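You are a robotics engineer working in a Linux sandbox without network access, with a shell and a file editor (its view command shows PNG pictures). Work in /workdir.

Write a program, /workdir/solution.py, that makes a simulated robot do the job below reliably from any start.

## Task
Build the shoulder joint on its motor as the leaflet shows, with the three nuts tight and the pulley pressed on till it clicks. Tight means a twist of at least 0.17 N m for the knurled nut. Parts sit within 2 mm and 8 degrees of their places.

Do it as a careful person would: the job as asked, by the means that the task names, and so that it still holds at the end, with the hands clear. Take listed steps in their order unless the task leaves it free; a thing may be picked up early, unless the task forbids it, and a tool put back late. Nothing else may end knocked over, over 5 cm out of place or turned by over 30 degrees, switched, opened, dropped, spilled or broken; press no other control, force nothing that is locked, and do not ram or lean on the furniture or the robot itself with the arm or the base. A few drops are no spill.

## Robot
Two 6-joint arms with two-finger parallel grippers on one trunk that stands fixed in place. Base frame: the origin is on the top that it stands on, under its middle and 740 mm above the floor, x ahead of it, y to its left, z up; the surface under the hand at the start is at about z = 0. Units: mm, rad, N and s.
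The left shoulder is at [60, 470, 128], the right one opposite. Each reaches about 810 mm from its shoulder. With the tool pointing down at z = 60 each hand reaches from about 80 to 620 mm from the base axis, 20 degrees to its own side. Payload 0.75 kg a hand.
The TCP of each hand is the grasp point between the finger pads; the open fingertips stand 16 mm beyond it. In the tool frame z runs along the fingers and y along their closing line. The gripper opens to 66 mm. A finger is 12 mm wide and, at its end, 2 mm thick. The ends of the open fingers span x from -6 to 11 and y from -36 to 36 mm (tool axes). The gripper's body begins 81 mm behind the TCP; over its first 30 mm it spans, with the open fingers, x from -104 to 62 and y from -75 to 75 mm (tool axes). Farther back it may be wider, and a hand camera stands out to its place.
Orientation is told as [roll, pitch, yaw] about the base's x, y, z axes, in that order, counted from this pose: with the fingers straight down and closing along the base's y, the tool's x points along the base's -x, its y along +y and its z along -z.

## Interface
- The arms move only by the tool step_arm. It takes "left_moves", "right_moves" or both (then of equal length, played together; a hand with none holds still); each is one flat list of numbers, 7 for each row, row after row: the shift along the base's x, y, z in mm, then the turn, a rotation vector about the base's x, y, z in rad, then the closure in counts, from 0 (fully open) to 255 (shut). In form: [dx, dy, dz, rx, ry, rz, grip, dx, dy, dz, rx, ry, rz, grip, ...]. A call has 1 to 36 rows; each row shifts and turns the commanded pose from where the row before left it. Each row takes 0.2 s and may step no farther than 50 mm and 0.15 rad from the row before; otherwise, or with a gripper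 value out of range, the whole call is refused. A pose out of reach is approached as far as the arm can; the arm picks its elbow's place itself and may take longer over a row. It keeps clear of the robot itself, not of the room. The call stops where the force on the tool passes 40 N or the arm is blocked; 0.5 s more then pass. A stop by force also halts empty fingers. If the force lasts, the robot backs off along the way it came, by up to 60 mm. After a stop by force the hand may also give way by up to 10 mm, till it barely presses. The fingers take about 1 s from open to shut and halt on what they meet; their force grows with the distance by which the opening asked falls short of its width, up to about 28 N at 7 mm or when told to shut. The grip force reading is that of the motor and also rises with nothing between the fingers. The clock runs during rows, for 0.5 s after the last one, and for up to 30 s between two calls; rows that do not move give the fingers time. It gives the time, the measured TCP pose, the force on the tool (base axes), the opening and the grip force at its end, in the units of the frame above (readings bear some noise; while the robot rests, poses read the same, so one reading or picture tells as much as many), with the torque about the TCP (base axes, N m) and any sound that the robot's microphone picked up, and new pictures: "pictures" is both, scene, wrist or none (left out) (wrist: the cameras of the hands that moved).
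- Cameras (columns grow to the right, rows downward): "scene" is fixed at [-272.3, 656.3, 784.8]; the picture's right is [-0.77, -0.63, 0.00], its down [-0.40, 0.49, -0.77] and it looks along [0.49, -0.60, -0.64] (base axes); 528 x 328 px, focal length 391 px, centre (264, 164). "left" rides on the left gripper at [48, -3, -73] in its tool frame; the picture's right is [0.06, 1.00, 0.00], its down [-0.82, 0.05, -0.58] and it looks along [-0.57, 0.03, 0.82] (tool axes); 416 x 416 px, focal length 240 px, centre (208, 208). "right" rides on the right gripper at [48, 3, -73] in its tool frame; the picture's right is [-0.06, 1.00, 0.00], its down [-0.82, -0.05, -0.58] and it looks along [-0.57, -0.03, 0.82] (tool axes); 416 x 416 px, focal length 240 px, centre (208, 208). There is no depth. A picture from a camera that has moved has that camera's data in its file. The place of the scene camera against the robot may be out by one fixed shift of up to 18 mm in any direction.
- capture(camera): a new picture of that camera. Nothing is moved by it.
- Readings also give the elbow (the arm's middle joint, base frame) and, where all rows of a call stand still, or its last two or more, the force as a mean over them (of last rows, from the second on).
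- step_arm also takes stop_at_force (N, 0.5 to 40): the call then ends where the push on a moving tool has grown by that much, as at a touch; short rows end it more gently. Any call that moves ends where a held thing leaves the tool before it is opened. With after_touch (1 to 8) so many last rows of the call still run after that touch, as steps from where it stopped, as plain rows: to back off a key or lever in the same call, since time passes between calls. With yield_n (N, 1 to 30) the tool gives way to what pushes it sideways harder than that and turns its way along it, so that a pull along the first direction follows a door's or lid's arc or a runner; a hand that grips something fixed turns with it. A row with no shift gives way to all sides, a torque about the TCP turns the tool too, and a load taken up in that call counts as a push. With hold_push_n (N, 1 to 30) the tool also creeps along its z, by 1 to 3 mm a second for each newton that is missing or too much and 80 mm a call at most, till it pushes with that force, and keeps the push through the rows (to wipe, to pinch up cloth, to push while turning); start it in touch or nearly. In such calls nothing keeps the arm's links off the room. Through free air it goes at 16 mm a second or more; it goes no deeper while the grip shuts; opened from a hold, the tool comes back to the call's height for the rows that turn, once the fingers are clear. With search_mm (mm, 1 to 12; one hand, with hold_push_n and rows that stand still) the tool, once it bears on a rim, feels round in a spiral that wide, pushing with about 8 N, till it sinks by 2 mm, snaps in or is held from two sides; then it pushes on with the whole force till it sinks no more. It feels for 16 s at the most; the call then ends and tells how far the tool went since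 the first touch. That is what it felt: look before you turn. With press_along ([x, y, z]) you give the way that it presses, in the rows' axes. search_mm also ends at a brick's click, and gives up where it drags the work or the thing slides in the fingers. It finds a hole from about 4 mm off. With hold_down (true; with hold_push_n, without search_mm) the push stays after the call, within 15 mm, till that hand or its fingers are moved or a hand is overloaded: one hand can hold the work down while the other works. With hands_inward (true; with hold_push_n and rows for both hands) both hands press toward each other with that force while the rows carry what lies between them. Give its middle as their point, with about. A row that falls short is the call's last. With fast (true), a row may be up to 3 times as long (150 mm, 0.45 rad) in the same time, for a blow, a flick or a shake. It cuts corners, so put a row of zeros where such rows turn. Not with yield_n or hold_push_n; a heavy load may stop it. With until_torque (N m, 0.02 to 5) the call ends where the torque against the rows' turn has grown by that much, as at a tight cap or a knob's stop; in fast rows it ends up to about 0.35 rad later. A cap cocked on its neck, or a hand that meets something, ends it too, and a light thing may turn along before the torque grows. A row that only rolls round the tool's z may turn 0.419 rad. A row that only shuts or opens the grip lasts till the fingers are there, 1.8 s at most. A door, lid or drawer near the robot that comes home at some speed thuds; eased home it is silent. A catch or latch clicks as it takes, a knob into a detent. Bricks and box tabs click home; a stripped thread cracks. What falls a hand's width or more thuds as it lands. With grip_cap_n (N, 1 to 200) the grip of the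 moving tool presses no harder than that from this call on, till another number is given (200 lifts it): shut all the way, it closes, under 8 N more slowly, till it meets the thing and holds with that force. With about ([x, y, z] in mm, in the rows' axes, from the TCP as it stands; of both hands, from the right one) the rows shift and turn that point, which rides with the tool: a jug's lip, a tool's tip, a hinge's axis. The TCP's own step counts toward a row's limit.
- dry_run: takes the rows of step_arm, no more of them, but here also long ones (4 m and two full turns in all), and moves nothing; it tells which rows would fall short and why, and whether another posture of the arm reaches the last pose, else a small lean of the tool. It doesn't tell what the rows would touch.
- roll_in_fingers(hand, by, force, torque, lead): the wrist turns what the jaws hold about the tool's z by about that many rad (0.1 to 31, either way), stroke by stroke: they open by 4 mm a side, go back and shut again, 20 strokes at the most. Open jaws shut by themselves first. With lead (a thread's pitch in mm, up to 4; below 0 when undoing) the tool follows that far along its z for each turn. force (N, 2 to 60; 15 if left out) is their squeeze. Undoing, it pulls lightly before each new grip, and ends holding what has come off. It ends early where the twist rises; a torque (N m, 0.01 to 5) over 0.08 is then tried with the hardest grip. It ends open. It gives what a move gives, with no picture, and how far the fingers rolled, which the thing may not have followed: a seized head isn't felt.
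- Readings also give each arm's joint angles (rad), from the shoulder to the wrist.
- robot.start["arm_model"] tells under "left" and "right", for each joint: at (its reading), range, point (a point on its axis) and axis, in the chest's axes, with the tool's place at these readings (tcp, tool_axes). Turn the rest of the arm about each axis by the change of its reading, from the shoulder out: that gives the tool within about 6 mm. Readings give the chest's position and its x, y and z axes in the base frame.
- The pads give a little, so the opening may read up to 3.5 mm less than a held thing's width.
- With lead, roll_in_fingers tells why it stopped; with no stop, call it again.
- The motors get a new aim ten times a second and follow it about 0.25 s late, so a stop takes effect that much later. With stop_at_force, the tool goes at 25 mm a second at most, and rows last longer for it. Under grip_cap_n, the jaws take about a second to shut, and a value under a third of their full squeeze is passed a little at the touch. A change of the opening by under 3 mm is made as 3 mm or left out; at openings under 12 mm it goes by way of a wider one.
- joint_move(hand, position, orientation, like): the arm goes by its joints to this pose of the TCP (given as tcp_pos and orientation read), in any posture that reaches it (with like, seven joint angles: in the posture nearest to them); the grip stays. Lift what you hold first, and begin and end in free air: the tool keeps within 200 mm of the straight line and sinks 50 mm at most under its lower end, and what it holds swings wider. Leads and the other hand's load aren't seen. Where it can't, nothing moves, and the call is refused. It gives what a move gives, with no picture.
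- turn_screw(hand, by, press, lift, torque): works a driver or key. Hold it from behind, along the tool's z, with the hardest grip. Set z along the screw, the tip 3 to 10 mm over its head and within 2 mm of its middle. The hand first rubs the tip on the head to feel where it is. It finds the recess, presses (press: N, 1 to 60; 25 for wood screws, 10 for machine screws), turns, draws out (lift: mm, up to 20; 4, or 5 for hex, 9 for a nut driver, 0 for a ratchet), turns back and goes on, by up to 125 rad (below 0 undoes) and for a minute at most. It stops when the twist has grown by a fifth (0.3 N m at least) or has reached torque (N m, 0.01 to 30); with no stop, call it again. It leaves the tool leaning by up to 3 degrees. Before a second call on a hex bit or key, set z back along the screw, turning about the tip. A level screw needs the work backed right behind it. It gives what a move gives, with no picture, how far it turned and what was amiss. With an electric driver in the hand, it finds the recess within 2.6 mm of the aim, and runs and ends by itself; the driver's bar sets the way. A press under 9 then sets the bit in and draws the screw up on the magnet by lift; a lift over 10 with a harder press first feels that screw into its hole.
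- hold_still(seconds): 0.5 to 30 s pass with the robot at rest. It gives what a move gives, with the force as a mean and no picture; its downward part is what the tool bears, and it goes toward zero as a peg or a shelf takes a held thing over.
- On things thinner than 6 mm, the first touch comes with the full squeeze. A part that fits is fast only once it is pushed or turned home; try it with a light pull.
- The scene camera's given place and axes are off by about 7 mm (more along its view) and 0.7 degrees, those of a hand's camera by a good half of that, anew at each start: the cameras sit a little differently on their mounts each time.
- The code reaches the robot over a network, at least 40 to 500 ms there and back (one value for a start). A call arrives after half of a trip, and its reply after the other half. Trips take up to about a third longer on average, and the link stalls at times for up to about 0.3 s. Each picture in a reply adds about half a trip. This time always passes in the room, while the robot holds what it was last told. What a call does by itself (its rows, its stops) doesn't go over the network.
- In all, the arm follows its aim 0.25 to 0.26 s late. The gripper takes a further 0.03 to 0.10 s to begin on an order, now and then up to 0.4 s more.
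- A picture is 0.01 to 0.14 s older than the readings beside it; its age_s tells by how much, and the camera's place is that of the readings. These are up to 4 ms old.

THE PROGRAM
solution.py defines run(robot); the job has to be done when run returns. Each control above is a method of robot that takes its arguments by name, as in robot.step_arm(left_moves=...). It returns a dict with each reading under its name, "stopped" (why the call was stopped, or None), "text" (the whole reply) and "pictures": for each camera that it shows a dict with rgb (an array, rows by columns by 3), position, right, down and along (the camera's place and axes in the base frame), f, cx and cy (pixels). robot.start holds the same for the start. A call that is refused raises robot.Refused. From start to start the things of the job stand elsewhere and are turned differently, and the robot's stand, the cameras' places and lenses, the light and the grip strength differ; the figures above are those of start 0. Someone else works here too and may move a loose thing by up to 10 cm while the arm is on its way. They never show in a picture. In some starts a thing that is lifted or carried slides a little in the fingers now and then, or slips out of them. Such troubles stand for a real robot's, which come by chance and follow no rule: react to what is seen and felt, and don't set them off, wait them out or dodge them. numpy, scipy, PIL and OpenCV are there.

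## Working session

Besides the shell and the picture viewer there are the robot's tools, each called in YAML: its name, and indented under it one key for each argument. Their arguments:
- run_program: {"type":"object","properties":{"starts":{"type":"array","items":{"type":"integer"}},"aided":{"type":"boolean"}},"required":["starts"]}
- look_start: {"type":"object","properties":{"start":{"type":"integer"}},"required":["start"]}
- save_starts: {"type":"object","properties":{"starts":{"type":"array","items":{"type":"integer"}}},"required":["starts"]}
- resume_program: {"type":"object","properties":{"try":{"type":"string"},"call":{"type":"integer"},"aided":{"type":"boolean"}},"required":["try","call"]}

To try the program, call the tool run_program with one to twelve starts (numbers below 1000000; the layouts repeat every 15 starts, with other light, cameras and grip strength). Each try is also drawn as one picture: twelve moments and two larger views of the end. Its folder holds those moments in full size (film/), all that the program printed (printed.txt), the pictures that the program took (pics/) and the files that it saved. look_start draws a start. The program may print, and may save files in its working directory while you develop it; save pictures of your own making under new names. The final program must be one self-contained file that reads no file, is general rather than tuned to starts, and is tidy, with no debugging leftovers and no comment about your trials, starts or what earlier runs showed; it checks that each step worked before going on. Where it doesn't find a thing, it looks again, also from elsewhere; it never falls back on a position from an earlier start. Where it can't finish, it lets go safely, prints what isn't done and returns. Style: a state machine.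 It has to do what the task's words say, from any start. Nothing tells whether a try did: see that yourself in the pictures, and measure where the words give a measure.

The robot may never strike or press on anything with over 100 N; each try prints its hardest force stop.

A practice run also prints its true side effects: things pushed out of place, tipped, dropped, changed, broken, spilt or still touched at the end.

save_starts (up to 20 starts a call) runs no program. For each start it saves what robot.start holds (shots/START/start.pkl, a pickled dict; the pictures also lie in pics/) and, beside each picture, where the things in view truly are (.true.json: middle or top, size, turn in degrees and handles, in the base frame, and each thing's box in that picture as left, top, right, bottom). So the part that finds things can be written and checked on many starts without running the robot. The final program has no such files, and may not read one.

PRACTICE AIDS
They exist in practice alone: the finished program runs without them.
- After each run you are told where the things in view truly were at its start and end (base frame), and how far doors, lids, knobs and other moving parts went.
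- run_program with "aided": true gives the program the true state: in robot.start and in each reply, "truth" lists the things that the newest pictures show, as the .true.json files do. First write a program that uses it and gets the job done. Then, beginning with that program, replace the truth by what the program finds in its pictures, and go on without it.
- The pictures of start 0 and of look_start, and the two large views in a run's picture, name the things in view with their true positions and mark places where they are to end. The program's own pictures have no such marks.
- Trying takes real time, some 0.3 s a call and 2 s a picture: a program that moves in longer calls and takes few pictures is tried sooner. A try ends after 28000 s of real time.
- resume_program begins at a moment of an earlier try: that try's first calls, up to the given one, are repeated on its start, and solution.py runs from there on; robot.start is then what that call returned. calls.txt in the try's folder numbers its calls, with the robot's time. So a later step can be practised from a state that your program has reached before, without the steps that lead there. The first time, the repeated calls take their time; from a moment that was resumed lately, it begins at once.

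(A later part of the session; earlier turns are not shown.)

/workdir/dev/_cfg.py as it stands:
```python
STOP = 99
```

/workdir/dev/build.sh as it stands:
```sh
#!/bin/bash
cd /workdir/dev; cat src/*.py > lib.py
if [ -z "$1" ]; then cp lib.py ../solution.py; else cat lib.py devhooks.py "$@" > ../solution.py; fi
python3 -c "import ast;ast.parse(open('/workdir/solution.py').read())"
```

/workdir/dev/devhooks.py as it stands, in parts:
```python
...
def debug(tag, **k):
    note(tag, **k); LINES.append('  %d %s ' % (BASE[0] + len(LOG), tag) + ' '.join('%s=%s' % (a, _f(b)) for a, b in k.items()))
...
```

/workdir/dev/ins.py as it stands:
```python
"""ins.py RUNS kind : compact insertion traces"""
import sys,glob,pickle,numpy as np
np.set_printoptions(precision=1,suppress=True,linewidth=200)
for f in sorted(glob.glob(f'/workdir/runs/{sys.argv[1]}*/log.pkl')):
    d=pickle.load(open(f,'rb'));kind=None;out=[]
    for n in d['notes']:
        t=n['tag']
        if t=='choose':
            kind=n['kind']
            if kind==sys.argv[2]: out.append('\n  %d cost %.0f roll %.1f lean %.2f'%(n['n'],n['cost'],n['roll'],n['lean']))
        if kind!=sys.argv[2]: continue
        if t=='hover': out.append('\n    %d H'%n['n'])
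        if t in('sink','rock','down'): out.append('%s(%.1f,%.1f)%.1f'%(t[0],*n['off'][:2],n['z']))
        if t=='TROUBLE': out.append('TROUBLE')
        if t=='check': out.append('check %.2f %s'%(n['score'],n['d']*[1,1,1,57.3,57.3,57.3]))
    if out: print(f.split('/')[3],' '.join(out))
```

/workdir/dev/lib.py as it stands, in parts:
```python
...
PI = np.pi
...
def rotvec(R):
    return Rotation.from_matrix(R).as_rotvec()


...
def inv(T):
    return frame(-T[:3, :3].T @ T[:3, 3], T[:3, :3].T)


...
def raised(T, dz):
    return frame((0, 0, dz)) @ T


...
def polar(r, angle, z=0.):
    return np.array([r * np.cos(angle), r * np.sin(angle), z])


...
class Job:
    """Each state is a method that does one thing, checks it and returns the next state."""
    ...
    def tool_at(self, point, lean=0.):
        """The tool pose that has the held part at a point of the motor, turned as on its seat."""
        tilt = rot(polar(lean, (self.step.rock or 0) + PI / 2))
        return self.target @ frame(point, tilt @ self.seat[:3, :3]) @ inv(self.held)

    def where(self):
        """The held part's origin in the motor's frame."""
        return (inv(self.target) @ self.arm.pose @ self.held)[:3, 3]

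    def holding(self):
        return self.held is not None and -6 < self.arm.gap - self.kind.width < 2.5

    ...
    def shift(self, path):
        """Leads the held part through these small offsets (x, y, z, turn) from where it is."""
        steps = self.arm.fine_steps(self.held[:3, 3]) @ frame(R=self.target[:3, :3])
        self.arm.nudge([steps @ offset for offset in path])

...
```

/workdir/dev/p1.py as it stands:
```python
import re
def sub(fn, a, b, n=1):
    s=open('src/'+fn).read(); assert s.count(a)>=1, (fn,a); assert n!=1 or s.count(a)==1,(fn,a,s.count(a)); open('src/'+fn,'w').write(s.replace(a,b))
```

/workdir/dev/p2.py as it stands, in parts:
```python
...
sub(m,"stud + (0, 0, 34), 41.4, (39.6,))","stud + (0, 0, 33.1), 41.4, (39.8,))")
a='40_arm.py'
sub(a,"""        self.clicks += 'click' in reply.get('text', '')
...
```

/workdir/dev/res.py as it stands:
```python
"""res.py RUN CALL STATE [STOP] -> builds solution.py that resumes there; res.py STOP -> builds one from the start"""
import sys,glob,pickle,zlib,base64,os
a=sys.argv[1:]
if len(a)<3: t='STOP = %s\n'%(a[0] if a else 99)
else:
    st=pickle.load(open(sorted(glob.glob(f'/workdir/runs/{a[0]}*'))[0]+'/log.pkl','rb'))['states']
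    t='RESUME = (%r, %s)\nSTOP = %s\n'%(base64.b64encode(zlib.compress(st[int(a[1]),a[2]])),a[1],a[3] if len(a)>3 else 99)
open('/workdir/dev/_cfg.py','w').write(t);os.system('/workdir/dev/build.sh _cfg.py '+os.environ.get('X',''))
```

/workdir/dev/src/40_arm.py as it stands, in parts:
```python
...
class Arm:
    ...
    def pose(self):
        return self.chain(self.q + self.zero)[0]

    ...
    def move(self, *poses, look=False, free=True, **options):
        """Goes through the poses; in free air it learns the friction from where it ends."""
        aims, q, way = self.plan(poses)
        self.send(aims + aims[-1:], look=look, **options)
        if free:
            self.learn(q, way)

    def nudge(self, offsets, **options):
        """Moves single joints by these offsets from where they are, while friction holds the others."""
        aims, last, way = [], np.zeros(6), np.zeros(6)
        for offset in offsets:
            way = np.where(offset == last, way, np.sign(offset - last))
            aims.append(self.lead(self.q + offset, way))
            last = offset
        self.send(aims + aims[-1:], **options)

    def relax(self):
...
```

```bash
cd /workdir/dev; cat > p4.py <<'E'
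from p1 import sub
sub('40_arm.py','''        """Moves single joints by these offsets from where they are, while friction holds the others."""
        aims, last, way = [], np.zeros(6), np.zeros(6)
        for offset in offsets:
            way = np.where(offset == last, way, np.sign(offset - last))
''','''        """Moves single joints by these offsets from where they are, while friction holds the others.

        The shoulder's lift is led one way throughout, so that a press lasts while the wrist moves to and fro."""
        aims, last, way = [], np.zeros(6), np.zeros(6)
        for offset in offsets:
            way = np.where(offset == last, way, np.sign(offset - last))
            way[1] = np.sign(offset[1])
''')
E
python3 p4.py
cat > x6.py <<'E'
VAR = dict(pat='A', press=2, R=2.5, lean2=.5)
def pattern(self, strokes, miss, turn):
    v = VAR; step = self.step; R, P = v['R'], v['press']
    if v['pat'] == 'A':
        side = miss + polar(R, step.rock + strokes * PI)
        return [(side[0] * k, side[1] * k, -P * min(1, 1.75 * k), turn * k) for k in (.2, .4, .6, .8, 1, 1)]
    if v['pat'] == 'B':
        pts = [polar(R * min(1, .5 + .5 * j, (12 - j) / 3), step.rock + (-1) ** strokes * j * PI / 5) for j in range(13)]
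    if v['pat'] == 'D':
        a = step.rock + (0, .9, -.9, 1.57, .45, -.45)[strokes % 6]
        pts = [polar(R * r, a) for r in (.5, 1, .7, .35, 0, -.35, -.7, -1, -.6, -.3, 0, .2)]
    return [(miss[0] + p[0], miss[1] + p[1], -P * min(1, .5 + .5 * j), turn) for j, p in enumerate(pts)]
def sink(self, goal, rocking):
    step, strokes = self.step, 0
    for _ in range(30):
        miss = goal - self.where()
        if miss[2] > -.7 or strokes == (12 if VAR['pat'] == 'A' else 8) or not self.holding(): break
        turn = rotvec(self.tool_at(goal)[:3, :3] @ self.arm.pose[:3, :3].T)[2]
        if rocking: self.shift(pattern(self, strokes, miss, turn))
        else: self.shift([(miss[0], miss[1], max(miss[2] - .5, -5) * k, turn) for k in (.3, .7, 1)])
        sunk = (goal - self.where() - miss)[2]
        debug('rock' if rocking else 'sink', off=self.where() - goal, z=self.where()[2], Fz=self.arm.reply['right_ft_force'][2], tilt=np.degrees((inv(self.target) @ self.arm.pose @ self.held)[:2, 2]))
        strokes += rocking
        rocking = sunk < 1.2 or rocking
    return self.where()[2] < goal[2] + .7
def insert(self):
    arm, step = self.arm, self.step
    for k, goal in enumerate(step.goals[:3]):
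        for _ in range(5 if k else 0):
            before = self.where()[2]
            if before < goal[2] + 6.7: break
            arm.move(self.tool_at((*goal[:2], max(before - 8, goal[2] + 3.7)), step.lean * VAR['lean2']), free=False)
            debug('down', off=self.where() - goal, z=self.where()[2])
            if before - self.where()[2] < 1.5: break
        if not self.sink(goal, k > 0): debug('TROUBLE'); break
    arm.move(raised(arm.pose, 12), self.tool_at(step.entry + (0, 0, 10), step.lean), free=False)
    return self.trial
PLAN = [dict(pat=p, press=f, R=R, lean2=l) for p, f, R, l in (('A', 2, 2.5, .5), ('B', 2, 2.2, .5), ('D', 2, 2.2, .5), ('D', 3.5, 2.5, 1), ('B', 3.5, 2.5, 1), ('A', 3.5, 2.5, 1), ('D', 2, 2.2, 0))] * 3
def trial(self):
    if not PLAN: return None
    VAR.update(PLAN.pop(0)); debug('choose', kind='orange disc', cost=0, roll=VAR['press'], lean=VAR['lean2'], var=dict(VAR))
    return self.align
Job.sink, Job.insert, Job.trial = sink, insert, trial
def _restore(robot, blob, n, _r=restore):
    job, state = _r(robot, blob, n); return job, job.trial
restore = _restore
MAX_REAL = 1000
E
X=x6.py python3 res.py 024_start10 222 align
```

```text
(no output)
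```

resume_program:
  try: "024_start10"
  call: 222

```text
start 10: the program ran to its end; ended at 838 s after 209 calls; force stops 0; side effects: joint disc0 is still touched; picture: runs/025_start10/film.png
truly, at the start (base frame, mm): shoulder motor middle [147.0, -1.0, 43.0], turned -101.0 degrees; brass roller middle [90.0, 332.0, 19.0], turned -117.0 degrees; brass roller middle [68.0, 287.0, 19.0], turned -117.0 degrees; brass roller middle [45.0, 243.0, 19.0], turned -117.0 degrees; brass roller middle [23.0, 198.0, 19.0], turned -117.0 degrees; brass roller middle [135.0, 310.0, 19.0], turned -117.0 degrees; brass roller middle [112.0, 265.0, 19.0], turned -117.0 degrees; spacer sleeve middle [90.0, 220.0, 23.0], turned -117.0 degrees; spacer sleeve middle [67.0, 175.0, 23.0], turned -117.0 degrees; spacer sleeve middle [179.0, 287.0, 23.0], turned -117.0 degrees; nylon washer middle [112.0, 153.0, 17.0], turned -117.0 degrees; orange cam middle [298.0, 6.0, 5.0], turned -122.0 degrees; orange lobed disc middle [94.0, -197.0, 5.0], turned -121.0 degrees; blue cam middle [280.0, 98.0, 5.0], turned -71.0 degrees; blue lobed disc middle [0.0, -137.0, 5.0], turned -68.0 degrees; output hub middle [101.0, -335.0, 27.0], turned -115.0 degrees
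truly, at the end (base frame, mm): shoulder motor middle [147.0, -1.0, 43.0], turned -101.0 degrees; brass roller middle [154.0, 34.0, 55.0], turned -117.0 degrees; brass roller middle [174.0, -24.0, 55.0], turned -106.0 degrees; brass roller middle [141.0, -36.0, 55.0], turned -150.0 degrees; brass roller middle [181.0, 10.0, 55.0], turned -164.0 degrees; brass roller middle [114.0, -13.0, 55.0], turned -95.0 degrees; brass roller middle [121.0, 22.0, 55.0], turned -75.0 degrees; spacer sleeve middle [89.0, 223.0, 23.0], turned -116.0 degrees; spacer sleeve middle [67.0, 178.0, 23.0], turned -116.0 degrees; spacer sleeve middle [179.0, 290.0, 23.0], turned -117.0 degrees; nylon washer middle [112.0, 156.0, 17.0], turned -116.0 degrees; orange cam middle [147.0, -3.0, 49.0], turned -100.0 degrees; orange lobed disc middle [148.0, -2.0, 65.0], turned -173.0 degrees; blue cam middle [280.0, 98.0, 5.0], turned -71.0 degrees; blue lobed disc middle [0.0, -137.0, 5.0], turned -68.0 degrees; output hub middle [101.0, -335.0, 27.0], turned -115.0 degrees
EXC Overtime()
done 7 real 1000
```

```bash
cd /workdir/dev; sed -i "s/lean %.2f'%(n\['n'\],n\['cost'\],n\['roll'\],n\['lean'\]))/lean %.2f %s'%(n['n'],n['cost'],n['roll'],n['lean'],n.get('var','')))/" ins.py; python3 ins.py 025 "orange disc"
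```

```text
025_start10 
  222 cost 0 roll 2.0 lean 0.50 {'pat': 'A', 'press': 2, 'R': 2.5, 'lean2': 0.5} 
    230 H s(-0.7,0.7)22.2 r(1.2,-1.0)21.1 r(-1.9,0.7)19.0 r(0.7,-1.1)17.5 d(0.6,-0.7)10.0 r(0.4,-1.0)9.0 r(-0.6,0.2)8.8 r(0.3,-0.5)8.3 r(-0.7,0.3)7.2 r(0.3,0.1)6.8 
  241 cost 0 roll 2.0 lean 0.50 {'pat': 'B', 'press': 2, 'R': 2.2, 'lean2': 0.5} 
    243 H s(-1.2,0.8)22.0 r(-0.0,-0.2)17.7 r(-0.1,1.3)14.8 d(-0.0,-0.2)9.9 r(0.6,0.6)7.0 r(0.5,0.7)5.3 
  250 cost 0 roll 2.0 lean 0.50 {'pat': 'D', 'press': 2, 'R': 2.2, 'lean2': 0.5} 
    256 H s(-1.2,0.4)21.0 r(0.1,0.4)18.8 r(-1.5,0.6)16.7 d(-0.8,-0.3)11.0 r(-0.7,-0.0)8.5 r(-0.7,-0.0)7.4 r(-0.5,-0.0)7.1 r(0.6,0.4)5.8 
  265 cost 0 roll 3.5 lean 1.00 {'pat': 'D', 'press': 3.5, 'R': 2.5, 'lean2': 1} 
    270 H s(-1.4,-0.1)23.3 s(-1.6,-0.0)23.1 r(-0.1,-1.2)20.9 r(-1.9,-0.5)20.8 r(-2.1,-0.6)20.7 r(-1.4,-0.8)20.6 r(-2.0,-0.6)20.5 r(-1.5,-0.5)20.5 r(-1.3,-0.7)20.4 r(-1.6,-0.9)20.3 r(-0.6,1.2)16.1 d(-0.7,0.4)10.3 r(-0.3,0.2)9.0 r(0.3,0.5)7.0 
  285 cost 0 roll 3.5 lean 1.00 {'pat': 'B', 'press': 3.5, 'R': 2.5, 'lean2': 1} 
    287 H s(-1.5,0.2)24.5 s(-1.6,0.2)23.3 s(-0.6,0.7)22.8 r(-0.9,0.1)19.2 r(-1.3,-0.8)15.3 d(-0.2,-0.9)9.6 r(0.2,0.8)6.8 
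  295 cost 0 roll 3.5 lean 1.00 {'pat': 'A', 'press': 3.5, 'R': 2.5, 'lean2': 1} 
    304 H s(0.5,0.3)20.8 r(0.8,-0.5)17.8 r(-1.2,0.3)12.3 r(0.6,-0.6)9.7 r(-0.9,0.4)8.5 r(-0.4,0.3)8.5 r(-0.8,0.6)7.3 r(-0.5,0.6)7.0 r(-1.1,0.8)6.7 
  314 cost 0 roll 2.0 lean 0.00 {'pat': 'D', 'press': 2, 'R': 2.2, 'lean2': 0} 
    316 H s(-1.3,-0.3)23.8 s(-1.1,-0.3)23.0 r(-0.0,-0.3)19.2 r(0.7,-0.6)15.4 d(0.0,0.1)10.1 r(-0.7,-0.6)8.9 r(-0.5,-0.1)7.4 r(-0.1,-0.1)7.1 r(-0.3,-0.1)6.9 
  326 cost 0 roll 2.0 lean 0.50 {'pat': 'A', 'press': 2, 'R': 2.5, 'lean2': 0.5} 
    335 H s(-0.4,0.3)21.8 r(0.6,-0.8)19.2 r(-1.8,0.6)16.3 d(0.1,0.3)10.3 r(0.7,-0.3)9.3 r(-0.9,1.0)7.4 r(0.2,0.7)7.2 r(-0.8,0.7)6.9 
  344 cost 0 roll 2.0 lean 0.50 {'pat': 'B', 'press': 2, 'R': 2.2, 'lean2': 0.5} 
    347 H s(-0.8,0.1)23.6 s(0.3,0.6)21.2 r(-0.0,0.2)18.7 r(-0.9,0.2)15.7 d(-1.0,0.1)10.1 r(0.4,0.9)7.1 r(0.2,0.8)6.1 
  355 cost 0 roll 2.0 lean 0.50 {'pat': 'D', 'press': 2, 'R': 2.2, 'lean2': 0.5} 
    357 H s(-0.7,-0.1)21.4 r(0.6,-0.1)18.0 r(-0.6,0.8)15.3 d(0.1,-0.4)9.9 r(-0.2,0.4)7.5 r(-0.4,0.5)7.0 
  364 cost 0 roll 3.5 lean 1.00 {'pat': 'D', 'press': 3.5, 'R': 2.5, 'lean2': 1} 
    370 H s(-0.5,0.5)22.7 r(0.3,0.4)18.6 r(0.3,0.6)14.2 d(-0.2,0.7)9.7 r(-0.6,0.7)6.8 
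  376 cost 0 roll 3.5 lean 1.00 {'pat': 'B', 'press': 3.5, 'R': 2.5, 'lean2': 1} 
    379 H s(-0.9,0.1)22.5 r(-0.0,0.4)18.4 r(-0.9,1.2)14.2 d(-0.1,0.0)10.0 r(-0.3,1.1)6.4 
  385 cost 0 roll 3.5 lean 1.00 {'pat': 'A', 'press': 3.5, 'R': 2.5, 'lean2': 1} 
    386 H s(-0.7,0.0)21.5 r(0.8,-1.0)18.4 r(-1.2,1.0)14.2 d(-0.6,1.1)9.9 r(0.4,0.2)7.9 r(-0.7,1.0)6.9 
  393 cost 0 roll 2.0 lean 0.00 {'pat': 'D', 'press': 2, 'R': 2.2, 'lean2': 0} 
    396 H s(-0.9,0.2)23.5 s(-1.8,0.2)23.3 r(0.1,-0.8)21.3 r(-0.4,0.7)18.7 r(-0.8,0.9)16.2 d(-0.4,0.1)10.3 r(-0.1,-0.3)8.1 r(-0.1,-0.0)6.8 
  405 cost 0 roll 2.0 lean 0.50 {'pat': 'A', 'press': 2, 'R': 2.5, 'lean2': 0.5} 
    408 H s(-0.8,0.4)21.8 r(1.0,-0.2)19.6 r(-1.6,0.1)18.3 r(0.6,-0.6)15.8 d(-0.8,1.3)10.1 r(0.2,-0.1)8.3 r(-0.9,0.4)7.1 r(0.3,0.4)7.1 r(-1.0,0.6)7.2 r(0.3,0.3)7.2 r(-0.6,0.3)7.2 r(0.4,0.1)7.4 r(-0.5,0.3)7.5 r(0.2,-0.0)7.4 r(-0.5,-0.0)7.7 r(0.2,-0.5)7.7 r(-0.6,-0.3)7.8 TROUBLE 
  426 cost 0 roll 2.0 lean 0.50 {'pat': 'B', 'press': 2, 'R': 2.2, 'lean2': 0.5} 
    427 H s(-1.1,0.2)24.1 s(-0.2,-0.5)22.3 r(0.7,-0.1)19.0 r(-1.2,-0.3)16.2
```

```bash
cd /workdir/dev; ls; wc -l src/*; cat src/10_geom.py src/30_models.py
```

```text
_cfg.py
a1.py
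a10.py
a11.py
a12.py
a13.py
a14.py
a15.py
a2.py
a3.py
a4.py
a5.py
a6.py
a7.py
a8.py
a9.py
build.sh
cal.py
devhooks.py
e1.py
e10.py
e2.py
e3.py
e4.py
e5.py
e6.py
e7.py
e8.py
e9.py
f1.py
f2.py
f3.py
f4.py
f5.py
f6.py
f7.py
f8.py
g1.py
g2.py
g3.py
g4.py
g5.py
g6.py
g7.py
g8.py
h1.py
h2.py
h3.py
h4.py
ins.py
k1.py
k2.py
kin.py
ld.py
lib.py
mont.py
p1.py
p2.py
p3.py
p4.py
pf.py
plot.py
res.py
sm.py
src
src_019
t1.py
t10.py
t11.py
t12.py
t2.py
t3.py
t4.py
t5.py
t6.py
t7.py
t8.py
t9.py
tr.py
tr.sh
v.py
vis0.py
x1.py
x2.py
x3.py
x4.py
x5.py
x6.py
xlib.py
   99 src/10_geom.py
  227 src/20_vision.py
  181 src/30_models.py
  263 src/40_arm.py
   86 src/50_calib.py
   65 src/60_find.py
   56 src/70_plan.py
  548 src/80_job.py
 1525 total
"""Builds the cycloidal shoulder joint on its motor, guided by the two wrist cameras."""
import re

import cv2
import numpy as np
from scipy.spatial.transform import Rotation

PI = np.pi
norm = np.linalg.norm


class Trouble(Exception):
    """A step did not have the effect it should have; remedy is the state that can put it right, if one is known."""

    def __init__(self, what, remedy=None):
        super().__init__(what)
        self.remedy = remedy


# ---------------------------------------------------------------- geometry (mm, rad; poses are 4 x 4)

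DOWN = np.diag([-1., 1., -1.])


def rot(v):
    return cv2.Rodrigues(np.array(v, float))[0]


def rotvec(R):
    return Rotation.from_matrix(R).as_rotvec()


def frame(at=(0, 0, 0), R=None):
    T = np.eye(4)
    T[:3, 3] = at
    if R is not None:
        T[:3, :3] = R
    return T


def inv(T):
    return frame(-T[:3, :3].T @ T[:3, 3], T[:3, :3].T)


def app(T, P):
    return np.asarray(P, float) @ T[:3, :3].T + T[:3, 3]


def bump(x):
    return frame(x[:3], rot(x[3:]))


def diff(T):
    return np.r_[T[:3, 3], rotvec(T[:3, :3])]


def upright(at, yaw=0.):
    return frame(at, rot([0, 0, yaw]))


def hanging(at, heading, pitch=0.):
    """Pose of a tool with its fingers down and its camera looking along the heading."""
    return frame(at, rot([0, 0, heading]) @ rot([0, pitch, 0]) @ DOWN)


def raised(T, dz):
    return frame((0, 0, dz)) @ T


def yaw_of(T):
    return np.arctan2(-T[0, 1], T[1, 1])


def tilt_of(T):
    return np.arccos(min(1., abs(T[2, 2])))


def bearing(v):
    return np.arctan2(v[1], v[0])


def polar(r, angle, z=0.):
    return np.array([r * np.cos(angle), r * np.sin(angle), z])


def wrap(angle, period=2 * PI):
    return (angle + period / 2) % period - period / 2


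def gap_xy(a, b):
    return norm(a[:2, 3] - b[:2, 3])


def least_squares(residual, x, rounds=6):
    for _ in range(rounds):
        r = residual(x)
        A = np.array([residual(x + 1e-5 * e) - r for e in np.eye(len(x))]).T / 1e-5
        x = x - np.linalg.lstsq(A, r, rcond=None)[0]
    return x


# ---------------------------------------------------------------- the things

PLATE = 43.6
PINS = [polar(35, k * PI / 3) for k in range(6)]
STUDS = [polar(58, k * 2 * PI / 3) for k in range(3)]


def motor_shape():
    """Origin in the middle of the plate's top; the triangle and the shaft's flat face -y."""
    shape = Shape().ring(67.52, -.29)
    mark = [(0, -46.3, .37), (-5.85, -61.9, .37), (5.85, -61.9, .37)]
    for k in range(3):
        shape.line(mark[k], mark[k - 1], 16)
    for x, y, _ in PINS:
        shape.post(2.9, 0, 20.8, x, y).ring(2.9, 0, x, y).ring(1.75, 21.92, x, y)
    for x, y, _ in STUDS:
        shape.post(2.9, 0, 40.4, x, y).ring(2.9, 0, x, y).ring(2., 41.35, x, y)
    return shape.solid(4.5, 0, 26)


def finger_corners(gap, side, height):
    """The cross-section of a finger, so high above its tip, in the tool frame."""
    inner, outer = side * (gap / 2 + .1 * height), side * (gap / 2 + 1.55 + .457 * height)
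    far, near, z = -1.08 - .36 * height, 8.88 + .192 * height, 16 - height
    return np.array([[far, inner, z], [near, inner, z], [near, outer, z], [far, outer, z]])


def finger_shape(gap):
    shape = Shape()
    for side in (-1, 1):
        tip = finger_corners(gap, side, 0)
        shape.line(tip[0], tip[1], 20)
        shape.line(tip[0], finger_corners(gap, side, 42)[0], 50)
        shape.line(tip[2], finger_corners(gap, side, 27)[2], 40)
    return shape


def rim_points(corners, n):
    return np.vstack([np.linspace(a, b, n, endpoint=False) for a, b in zip(corners, np.roll(corners, -1, 0))])


def tool_points(gap):
    """Points on the outside of the fingers, the hand camera and the gripper's body."""
    fingers = [rim_points(finger_corners(gap, side, h), 5) for side in (-1, 1) for h in (*range(0, 44, 3), 55, 70)]
    camera = [(x, y, -64) for x in (38, 50, 62) for y in (-14, 0, 14)]
    body = [rim_points([(far, -30, z), (far, 30, z), (-35, 82, z), (35, 82, z), (62, 30, z), (62, -30, z), (35, -82, z), (-35, -82, z)], 4)
            for far, z in ((-70, -81), (-110, -108), (-125, -140))]
    return np.vstack(fingers + [camera] + body)


def pole_shape():
    """The post of the head camera, which stands between the arms and leans back."""
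    shape = Shape().solid(50, 0, 60).solid(42, 60, 105)
    for z in range(105, 400, 25):
        shape.solid(24, z, z + 25, -.31 * (z - 68))
    return shape


def tube_shape(r, height, bore):
    return Shape().post(r, 0, height).ring(r, 0).ring(r, height).ring(bore, height)


def nut_shape():
    return Shape().post(12.2, 5.4, 14).ring(12.2, 5.4).ring(12.2, 14).ring(3.2, 14).solid(6, 0, 5.4)


def pulley_shape():
    return Shape().ring(20.1, 0).ring(19.8, 12.9).solid(20.1, 0, 1).solid(18, 0, 12.9).solid(19.8, 11.9, 12.9)


def cam_shape(throw):
    """Origin on the bore's axis; the bore's flat and the white mark face -y."""
    flat = np.arccos(2.9 / 4.2)
    shape = Shape().post(9.47, 0, 8.5, throw).ring(9.47, 0, throw).ring(9.47, 8.5, throw)
    shape.ring(4.2, 8.5, start=flat - PI / 2, end=1.5 * PI - flat)
    for side in (-1, 1):
        shape.line((side * 3, -2.9, 8.5), (side * 1.4, -2.9, 8.5), 2)
        shape.line((side * 1.1, -3.6, 8.7), (side * 1.1, -8.7, 8.7), 10)
    return shape


def disc_shape(holes):
    """A valley faces +x; the first of the five holes lies at the given angle."""
    t = np.arange(220) * 2 * PI / 220
    along = 1j * (35 * np.exp(1j * t) - 15 * np.exp(6j * t))
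    rim = 35 * np.exp(1j * t) - 2.5 * np.exp(6j * t) + 6.76j * along / abs(along)
    shape = Shape().curve(np.c_[rim.real, rim.imag, 9 + 0 * t], np.c_[along.real, along.imag, 0 * t])
    for k in range(5):
        shape.ring(5.2, 9, *polar(18.05, holes + k * 2 * PI / 5)[:2])
        shape.solid(9, 0, 9, *polar(20.5, (2 * k + 1) * PI / 5)[:2])
    return shape.ring(9.6, 9).solid(25, 0, 9)


def hub_pins():
    """One of the five pins under the hub's flange lies on +x."""
    shape = Shape().solid(22.9, 20, 24)
    for k in range(5):
        shape.post(2.55, .5, 20, *polar(18, k * 2 * PI / 5)[:2])
    return shape


def hub_shape():
    shape = Shape().post(22.9, 20, 24).ring(22.9, 20).ring(22.9, 24)
    shape.post(10.9, 24, 44).ring(10.9, 24).ring(10.9, 44).solid(10, 44, 45)
    return shape.post(5.87, 45, 53).ring(5.87, 45).ring(5.87, 53).solid(4.87, 53, 54)


def cover_shape():
    """One of the three arms lies on +x."""
    shape = Shape().post(17.9, 5, 17).ring(17.9, 17).ring(17.9, 5).ring(11.3, 17).solid(29.8, 0, 5)
    arm = Shape().ring(3.4, 5, 58).solid(8.9, 0, 5, 58)
    for z in (0, 5):
        arm.ring(8.9, z, 58, 0, -1.3, 1.3).ring(29.8, z, start=.55, end=2 * PI / 3 - .55)
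        arm.line((26, 14.07, z), (58, 8.9, z), 25).line((26, -14.07, z), (58, -8.9, z), 25)
    for x in range(32, 56, 5):
        arm.solid(8.8 + (58 - x) * .16, 0, 5, x)
    for k in range(3):
        shape.add(arm, upright((0, 0, 0), k * 2 * PI / 3))
    return shape


class Kind:
    """A kind of part. Its origin is the lowest point of its axis."""

    def __init__(self, name, hand, shape, hues, level, rings, paint, width, bite, rest=0., period=0., throw=0., grips=None):
        self.name, self.hand, self.shape = name, hand, shape
        self.hues = hues                    # range of its hue in degrees, or None if it is grey
        self.level, self.rings = level, rings   # height and radii of the circles by which it is spotted
        self.paint = paint                  # radii between which its colour shows at that height
        self.width, self.bite = width, bite     # where it is gripped: its width, and the fingertips' height
        self.rest = rest                    # its height where it lies ready
        self.period = period                # the turn after which it is the same again; 0 if it is round
        self.middle = np.array([throw, 0, 0])
        self.grips = grips                  # (heading, x, y) of its good grips, if not all are good
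        self.height = max(solid[4] for solid in shape.solids)


ORANGE, BLUE = (11, 34), (190, 250)
LOBE_GRIPS = [(side * PI / 2, -2.2, 0) for side in (-1, 1)]
ORANGE_CAM = Kind('orange cam', 'left', cam_shape(2.5), ORANGE, 8.5, [9.5], (6, 8.5), 19, 2.5, period=2 * PI, throw=2.5)
BLUE_CAM = Kind('blue cam', 'left', cam_shape(-2.5), BLUE, 8.5, [9.5], (6, 8.5), 19, 2.5, period=2 * PI, throw=-2.5)
ROLLER = Kind('roller', 'left', tube_shape(6.4, 21, 3.25), (30, 65), 21, [6.4, 3.25], (4, 5.7), 13, 8, rest=8)
SLEEVE = Kind('sleeve', 'left', tube_shape(6.95, 29, 3.3), None, 29, [6.95, 3.3], (4, 6), 14, 15, rest=8)
WASHER = Kind('washer', 'left', tube_shape(13.6, 2.5, 4.4), None, 2.5, [13.6, 4.4], (6, 12), 27, -2.5, rest=16)
NUT = Kind('nut', 'left', nut_shape(), None, 14, [12.2, 3.2], (5, 11), 25, 4)
ORANGE_DISC = Kind('orange disc', 'right', disc_shape(0), ORANGE, 9, [9.6], (11, 13), 57, 3.5, period=2 * PI / 5, grips=LOBE_GRIPS)
BLUE_DISC = Kind('blue disc', 'right', disc_shape(PI / 5), BLUE, 9, [9.6], (11, 13), 57, 3.5, period=2 * PI / 5, grips=LOBE_GRIPS)
HUB = Kind('hub', 'right', hub_shape(), None, 24, [22.9], (13, 21), 22, 28, period=2 * PI / 5)
COVER = Kind('cover', 'right', cover_shape(), (-15, 12), 17, [17.9, 11.3], (12.5, 16), 36, 8, period=2 * PI / 3)
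PULLEY = Kind('pulley', 'right', pulley_shape(), (90, 170), 12.9, [19.8], (0, 17), 40, 3)
KINDS = [ORANGE_CAM, BLUE_CAM, ROLLER, SLEEVE, WASHER, NUT, ORANGE_DISC, BLUE_DISC, HUB, COVER, PULLEY]


class Step:
    """A part, its seat on the motor, and how it gets there.

    Its origin first meets something at the height entry, so far aside from the seat's axis.
    It then has to sink to each of the depths in turn, and is let go at the last."""

    def __init__(self, kind, seat, entry, depths, aside=(0, 0), turn=0., rock=None, lean=0., twist=0.):
        self.kind, self.seat = kind, upright(seat, turn)
        self.entry = np.array([seat[0] + aside[0], seat[1] + aside[1], entry], float)
        self.goals = [np.array([*(seat if k else self.entry)[:2], z], float) for k, z in enumerate(depths)]
        self.rock = rock        # the direction in which it is rocked in, if one is better than the others
        self.lean = lean        # it starts tilted by so much, low in that direction
        self.twist = twist      # how far it is twisted to and fro where it sticks


STEPS = [Step(ORANGE_CAM, (0, 0, 0), 26, (23.3, 18.3, 1), (0, -.6), twist=.04)]
STEPS += [Step(ROLLER, pin, 22, (19.3, 4)) for pin in PINS]
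STEPS += [Step(ORANGE_DISC, (2.5, 0, 0), 23.5, (22.3, 16.8, 6.3, 5.5), (-1.3, .75), rock=-PI / 6, lean=.1),
          Step(WASHER, (0, 0, 9), 26, (23.3, 18.3, 15)),
          Step(BLUE_CAM, (0, 0, 12), 26, (23.3, 18.3, 13), (0, -.6), twist=.04),
          Step(BLUE_DISC, (-2.5, 0, 12), 23.5, (22.3, 16.8, 15), (1.3, -.75), turn=PI, rock=5 * PI / 6, lean=.1),
          Step(HUB, (0, 0, 3), 21, (18.3, 6.3, 4), (-2, 0), rock=0., twist=.03)]
STEPS += [Step(SLEEVE, stud, 41.4, (38.7, 26, 6)) for stud in STUDS]
STEPS += [Step(COVER, (0, 0, 29), 48, (44.5, 38.7, 30), twist=.015)]
STEPS += [Step(NUT, stud + (0, 0, 33), 41.4, (39.8,)) for stud in STUDS]
STEPS += [Step(PULLEY, (0, 0, 48), 57, (55.5,))]
```

```bash
cd /workdir/dev; cat src/40_arm.py src/70_plan.py
```

```text
# ---------------------------------------------------------------- an arm

JOINTS = [0, 1, 3, 4, 5, 6]
FINE = [1, 3, 4, 5]
TRIM = np.array([[8, 15, 15, 6, 6, 6], [3, 6, 5, 2, 2, 3]]) / 1000
STIFFNESS = np.array([220, 220, 220, 15, 15, 10])     # N m for each rad that a joint lags behind its aim
REACH = 603.
WALL = -515.    # the right elbow has to stay on this side of the wall


class Arm:
    """Moves one tool to true poses: corrects the joints' zero errors and leads their friction."""

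    def __init__(self, robot, hand):
        self.robot, self.hand = robot, hand
        start = robot.start
        model, chest = start['arm_model'][hand], np.round(start['chest position'])
        self.q0 = np.array(model['at'])[JOINTS]
        self.pivots = np.array(model['point'])[JOINTS] + chest
        self.axes = np.array([a / norm(a) for a in np.array(model['axis'])[JOINTS]])
        self.tool0 = frame(model['tcp'] + chest, Rotation.from_matrix(np.transpose(model['tool_axes'])).as_matrix())
        self.shoulder = self.pivots[1]
        self.wrist = app(inv(self.tool0), self.pivots[4])
        self.zero = np.zeros(6)
        self.trim = np.zeros((2, 6))
        self.counts = self.clicks = 0
        self.take(start)
        shot = start['pictures'][hand]
        axes = Rotation.from_matrix(np.transpose([shot['right'], shot['down'], shot['along']])).as_matrix()
        self.mount = self.given_mount = inv(self.reading) @ frame(shot['position'], axes)
        self.aim, self.astray = self.reading, True
        self.motor, self.stock = None, []

    def chain(self, q):
        """The tool's pose at these joint angles, and its Jacobian."""
        T, pivots, axes = np.eye(4), [], []
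        for pivot, axis, angle in zip(self.pivots, self.axes, q - self.q0):
            pivots.append(app(T, pivot))
            axes.append(T[:3, :3] @ axis)
            R = rot(axis * angle)
            T = T @ frame(pivot - R @ pivot, R)
        T, self.elbow = T @ self.tool0, pivots[2]
        return T, np.vstack([np.cross(axes, T[:3, 3] - pivots).T, np.transpose(axes)])

    def solve(self, T, q):
        for _ in range(40):
            now, jacobian = self.chain(q)
            step = np.linalg.solve(jacobian, np.r_[T[:3, 3] - now[:3, 3], rotvec(T[:3, :3] @ now[:3, :3].T)])
            q = q + step * min(1, .25 / (abs(step).max() + 1e-12))
            if abs(step).max() < 1e-4:
                return q
        raise Trouble('a pose is out of reach')

    def take(self, reply):
        def value(name):
            return np.array(reply[f'{self.hand}_{name}'], float)
        self.reply = reply
        self.reading = frame(value('tcp_pos'), Rotation.from_euler('xyz', value('orientation')).as_matrix() @ DOWN)
        self.q = value('joint angles')[JOINTS]
        if self.q[2] > .3:
            self.q = self.solve(self.reading, self.q)
        self.gap = float(value('finger_gap'))
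        self.twist = float(value('ft_torque')[2])
        self.clicks += bool(re.search('heard.*(click|snap)', reply.get('text', '')))

    @property
    def pose(self):
        return self.chain(self.q + self.zero)[0]

    @property
    def roll(self):
        return wrap(yaw_of(self.pose) - self.heading(self.pose[:3, 3]))

    def spare(self, T):
        """How much farther than to pose T the arm could stretch."""
        return REACH - norm(app(T, self.wrist) - self.shoulder)

    def heading(self, at):
        return bearing(np.asarray(at)[:2] - self.shoulder[:2])

    def joints(self, T, q=None):
        """The joint readings at which the tool truly has pose T."""
        if q is None:
            heading = self.heading(T[:3, 3])
            q = np.array([heading * self.axes[0, 2], 0, 1.6, 0, 1.5, wrap(heading - yaw_of(T)) * self.axes[0, 2]])
        return self.solve(T, q + self.zero) - self.zero

    def passable(self, T, q):
        """Joint readings for pose T, leaning the tool where it is too far or the elbow would meet the wall."""
        axis = polar(.01 if self.spare(T) > 100 else -.01, self.heading(T[:3, 3]) + PI / 2)
        for k in range(60):
            leaning = frame(T[:3, 3], rot(k * axis) @ T[:3, :3])
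            if self.spare(leaning) > 0:
                q = self.joints(leaning, q)
                if self.elbow[1] > WALL:
                    return q
        raise Trouble('a pose is out of reach')

    def lead(self, q, way):
        """The aim that takes each joint to q going the given way (1 or -1), or that leaves it there (0)."""
        reach = norm((app(self.chain(q)[0], self.wrist) - self.shoulder)[:2])
        sag = np.array([0, 6.7 - .057 * reach, -10, 0, 0, 0]) / 1000 + self.trim[0]
        friction = np.array([4.5, .7 + .026 * reach, 8.5, 2.7, 3, 4]) / 1000 + self.trim[1]
        return self.chain(q + sag + way * friction)[0]

    def learn(self, goal, way):
        """Corrects the sag and friction by how far the joints fell short in free air."""
        short = .15 * abs(way) * np.clip(goal - self.q, -.006, .006)
        self.trim = np.clip(self.trim + [short, .4 * short * way], -TRIM, TRIM)

    def between(self, A, B, ease):
        """Poses from A to B, swinging round the shoulder and slowing down towards the end."""
        def split(T):
            v, heading = T[:3, 3] - self.shoulder, self.heading(T[:3, 3])
            lean = rotvec(rot([0, 0, -yaw_of(T)]) @ T[:3, :3] @ DOWN)
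            return np.r_[heading, norm(v[:2]), v[2], wrap(yaw_of(T) - heading), lean]
        a, b = split(A), split(B)
        d = b - a
        length = max(norm([d[0] * max(a[1], b[1]), d[1], d[2]]), 280 * norm(np.r_[d[0] + d[3], d[4:]]), 280 * abs(d[3]), 1e-6)
        marks, step = [0.], 1.5 if ease else 20.
        while marks[-1] + 1.3 * step < length:
            marks.append(marks[-1] + step)
            step = min(2.2 * step, 30., max(8., .7 * (length - marks[-1])))
        for mark in marks[::-1]:
            c = b - d * mark / length
            yield frame(self.shoulder + polar(c[1], c[0], c[2]), rot([0, 0, c[0] + c[3]]) @ rot(c[4:]) @ DOWN)

    def play(self, rows, look=False, **options):
        """Runs rows of six numbers and keeps track of the commanded pose."""
        while rows:
            batch, rows = rows[:36], rows[36:]
            if look and not rows:
                options['pictures'] = 'wrist'
            moves = [float(v) for row in batch for v in (*row, self.counts)]
            self.take(self.robot.step_arm(**{self.hand + '_moves': moves}, **options))
            for row in batch:
                self.aim = frame(self.aim[:3, 3] + row[:3], rot(row[3:]) @ self.aim[:3, :3])
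            if self.reply['stopped'] or 'out of reach' in self.reply['text']:
                self.aim, self.astray = self.reading, True
                raise Trouble(f"the {self.hand} arm stopped short ({self.reply['stopped'] or 'out of reach'})")

    def send(self, aims, **options):
        """Commands these poses in turn; shifts are whole tenths of a millimetre, as the robot takes them."""
        rows, at, R = [], self.aim[:3, 3], self.aim[:3, :3]
        for aim in aims:
            turn, R = rotvec(aim[:3, :3] @ R.T), aim[:3, :3]
            n = int(max(norm(aim[:3, 3] - at) / 49, norm(turn) / .145)) + 1
            for left in range(n, 0, -1):
                shift = np.round((aim[:3, 3] - at) / left, 1)
                rows.append(np.r_[shift, turn / n])
                at = at + shift
        self.play(rows, **options)

    def jump(self, T):
        """Goes by the joints to a pose in free air; after that the commanded pose is known again."""
        at, angles = T[:3, 3].round(1), Rotation.from_matrix(T[:3, :3] @ DOWN).as_euler('xyz').round(3)
        like = np.insert(self.joints(T), 2, 0.).tolist()
        self.take(self.robot.joint_move(hand=self.hand, position=at.tolist(), orientation=angles.tolist(), like=like))
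        self.aim, self.astray = frame(at, Rotation.from_euler('xyz', angles).as_matrix() @ DOWN), False

    def plan(self, poses):
        """The aims for a way through these poses, the joints at its end and the way each last moved."""
        q, last, aims, way = self.q, self.pose, [], np.zeros(6)
        for k, pose in enumerate(poses):
            for T in self.between(last, pose, k == len(poses) - 1):
                new = self.passable(T, q)
                moving = abs(new - q) > 4e-4
                way, q = np.where(moving, np.sign(new - q), way), np.where(moving, new, q)
                aims.append(self.lead(q, way))
            last = pose
        return aims, q, way

    def reaches(self, *poses):
        try:
            aims = self.plan(poses)[0]
        except Trouble:
            return False
        rows, last = [], self.aim
        for aim in aims[::-(len(aims) // 12 + 1)][::-1]:
            rows += [*(aim[:3, 3] - last[:3, 3]), *rotvec(aim[:3, :3] @ last[:3, :3].T), self.counts]
            last = aim
        return 'short' not in self.robot.dry_run(**{self.hand + '_moves': [float(v) for v in rows]})['text']

    def move(self, *poses, look=False, free=True, **options):
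        """Goes through the poses; in free air it learns the friction from where it ends."""
        aims, q, way = self.plan(poses)
        self.send(aims + aims[-1:], look=look, **options)
        if free:
            self.learn(q, way)

    def nudge(self, offsets, **options):
        """Moves single joints by these offsets from where they are, while friction holds the others.

        The shoulder's lift is led one way throughout, so that a press lasts while the wrist moves to and fro."""
        aims, last, way = [], np.zeros(6), np.zeros(6)
        for offset in offsets:
            way = np.where(offset == last, way, np.sign(offset - last))
            way[1] = np.sign(offset[1])
            aims.append(self.lead(self.q + offset, way))
            last = offset
        self.send(aims + aims[-1:], **options)

    def relax(self):
        """Stops pressing on whatever the tool touches."""
        self.nudge([np.zeros(6)])

    def roll_by(self, angle, **options):
        """Turns the last joint alone, counter-clockwise from above."""
        n = int(abs(angle) / .4) + 1
        self.play([np.r_[0, 0, 0, -self.aim[:3, 2] * angle / n]] * n + [np.zeros(6)], **options)

    def push(self, force, point, **options):
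        """Presses a point of the tool straight down with about this force."""
        now, jacobian = self.chain(self.q + self.zero)
        lever = jacobian[2] + np.cross(jacobian[3:].T, now[:3, :3] @ point)[:, 2]
        offset = -force * lever / 1000 / STIFFNESS * (abs(lever) > 2)
        self.nudge([offset * share for share in (.25, .5, .7, .85, 1, 1)], **options)

    def miss(self, pose, point=(0, 0, 16)):
        return app(pose, point) - app(self.pose, point)

    def fine_steps(self, point):
        """Joint steps that shift a point of the tool by 1 mm along x, y and z and turn it about z.

        They use only the shoulder's lift and the wrist, which have the least friction."""
        now, jacobian = self.chain(self.q + self.zero)
        shift = jacobian[:3] + np.cross(jacobian[3:].T, now[:3, :3] @ point).T
        steps = np.zeros((6, 4))
        steps[FINE] = np.linalg.inv(np.vstack([shift, jacobian[5]])[:, FINE])
        return steps

    def settle(self, pose, point, within, turn=1.):
        """Brings a point of the tool to its place, and the tool's turn with it."""
        for _ in range(8):
            miss = np.r_[self.miss(pose, point), rotvec(pose[:3, :3] @ self.pose[:3, :3].T)[2]]
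            if norm(miss[:2]) < within and abs(miss[2]) < .8 and abs(miss[3]) < turn:
                break
            step = self.fine_steps(point) @ (miss * [1, 1, abs(miss[2]) > .6, abs(miss[3]) > .6 * turn])
            step *= abs(step) > [1, 4e-4, 1, 2e-3 * within, 2e-3 * within, .5 * turn]
            goal = self.q + step
            self.nudge([step])
            self.learn(goal, np.sign(step))

    def grip(self, gap, **options):
        self.counts = float(np.clip((66.5 - gap) / .26, 0, 255))
        self.send([self.aim], **options)

    def picture(self, masked=True):
        if self.hand not in self.reply.get('pictures', {}):
            self.send([self.aim], look=True)
        tool = self.pose
        picture = Picture(self.reply['pictures'][self.hand], tool @ self.mount)
        for side in (-1, 1) * masked:
            picture.hide(app(tool, np.vstack([finger_corners(self.gap, side, h) for h in (0, 74)])))
        return picture

    def viewpoint(self, at, distance, roll=0., pitch=0., row=-35.):
        """The tool pose whose camera has this point so far away, so many pixels below its middle."""
        T = hanging((0, 0, 0), self.heading(at) + roll, pitch)
        ray = np.array([0, row / 240, 1])
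        return frame(at - app(T @ self.mount, ray / norm(ray) * distance)) @ T


# ---------------------------------------------------------------- choosing grips and ways

PAD_MIDDLE = 3.9
NEAR_AXIS = 2.      # a nut is held nearer to the wrist's axis while it is spun down


def in_hand(kind, heading, x, y, lean):
    """The part's pose in the tool frame, for a grip round (x, y) with the tool so turned and leaning."""
    tool = hanging((x, y, kind.bite + 6 * abs(lean)), heading, lean) @ frame((-(NEAR_AXIS if kind is NUT else PAD_MIDDLE), 0, -16))
    return inv(tool)


def twins(kind, pose, step=PI / 18):
    """All the poses in which a part is the same as in this one."""
    return [pose @ upright((0, 0, 0), turn) for turn in np.arange(0, 2 * PI - .01, kind.period or step)]


def awkwardness(arm, T, gap, obstacles):
    """How much speaks against a pose of the tool; 100 or more rules it out."""
    roll = abs(wrap(yaw_of(T) - arm.heading(T[:3, 3])))
    if roll > 2.6 or arm.spare(raised(T, 15)) < 0:
        return np.inf
    points = app(T, tool_points(gap))
    room = obstacles.distance(points)
    pole = pole_shape().distance(points)
    leaflet = (points[:, 0] - .55 * points[:, 2]).max() - 300
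    wrist = app(T, arm.wrist)
    cost = 4 * roll ** 2 + 4 * max(0, 5 - room) ** 2 + .1 * max(0, 30 - pole) ** 2 + .01 * max(0, leaflet) ** 2
    cost += .02 * max(0, 25 - arm.spare(raised(T, 45))) ** 2
    if norm((wrist - arm.shoulder)[:2]) < 200:
        arm.joints(raised(T, 8))
        cost += 100 * (arm.elbow[1] < WALL) + 4 * roll ** 2
    return cost


def sweep(arm, at):
    """The least and the greatest roll that the hand can take over a point, clear of the pole."""
    pole, points = pole_shape(), tool_points(45)
    blocked = [roll for roll in np.arange(-24, 25) / 10 if pole.distance(app(hanging(at, arm.heading(at) + roll), points)) < 15]
    return max([-2.5] + [roll for roll in blocked if roll < 0]) + .1, min([2.5] + [roll for roll in blocked if roll > 0]) - .1


def route(arm, goal, height):
    """Poses that lead to the goal at no less than this height, well clear of the pole."""
    start = arm.pose
    if gap_xy(start, goal) < 25 and abs(wrap(yaw_of(start) - yaw_of(goal))) < .3:
        return [goal]
    poses = [raised(T, max(0, height - T[2, 3])) for T in (start, goal)]
    pole, points = pole_shape(), tool_points(66)[::2]
    ends = min(pole.distance(app(T, points)) for T in poses)
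    if min(pole.distance(app(T, points)) for T in arm.between(*poses, False)) < min(25, ends - 3):
        at = np.array([200, .3 * arm.shoulder[1], max(T[2, 3] for T in poses)])
        poses.insert(1, hanging(at, arm.heading(at)))
    return poses + [goal]
```

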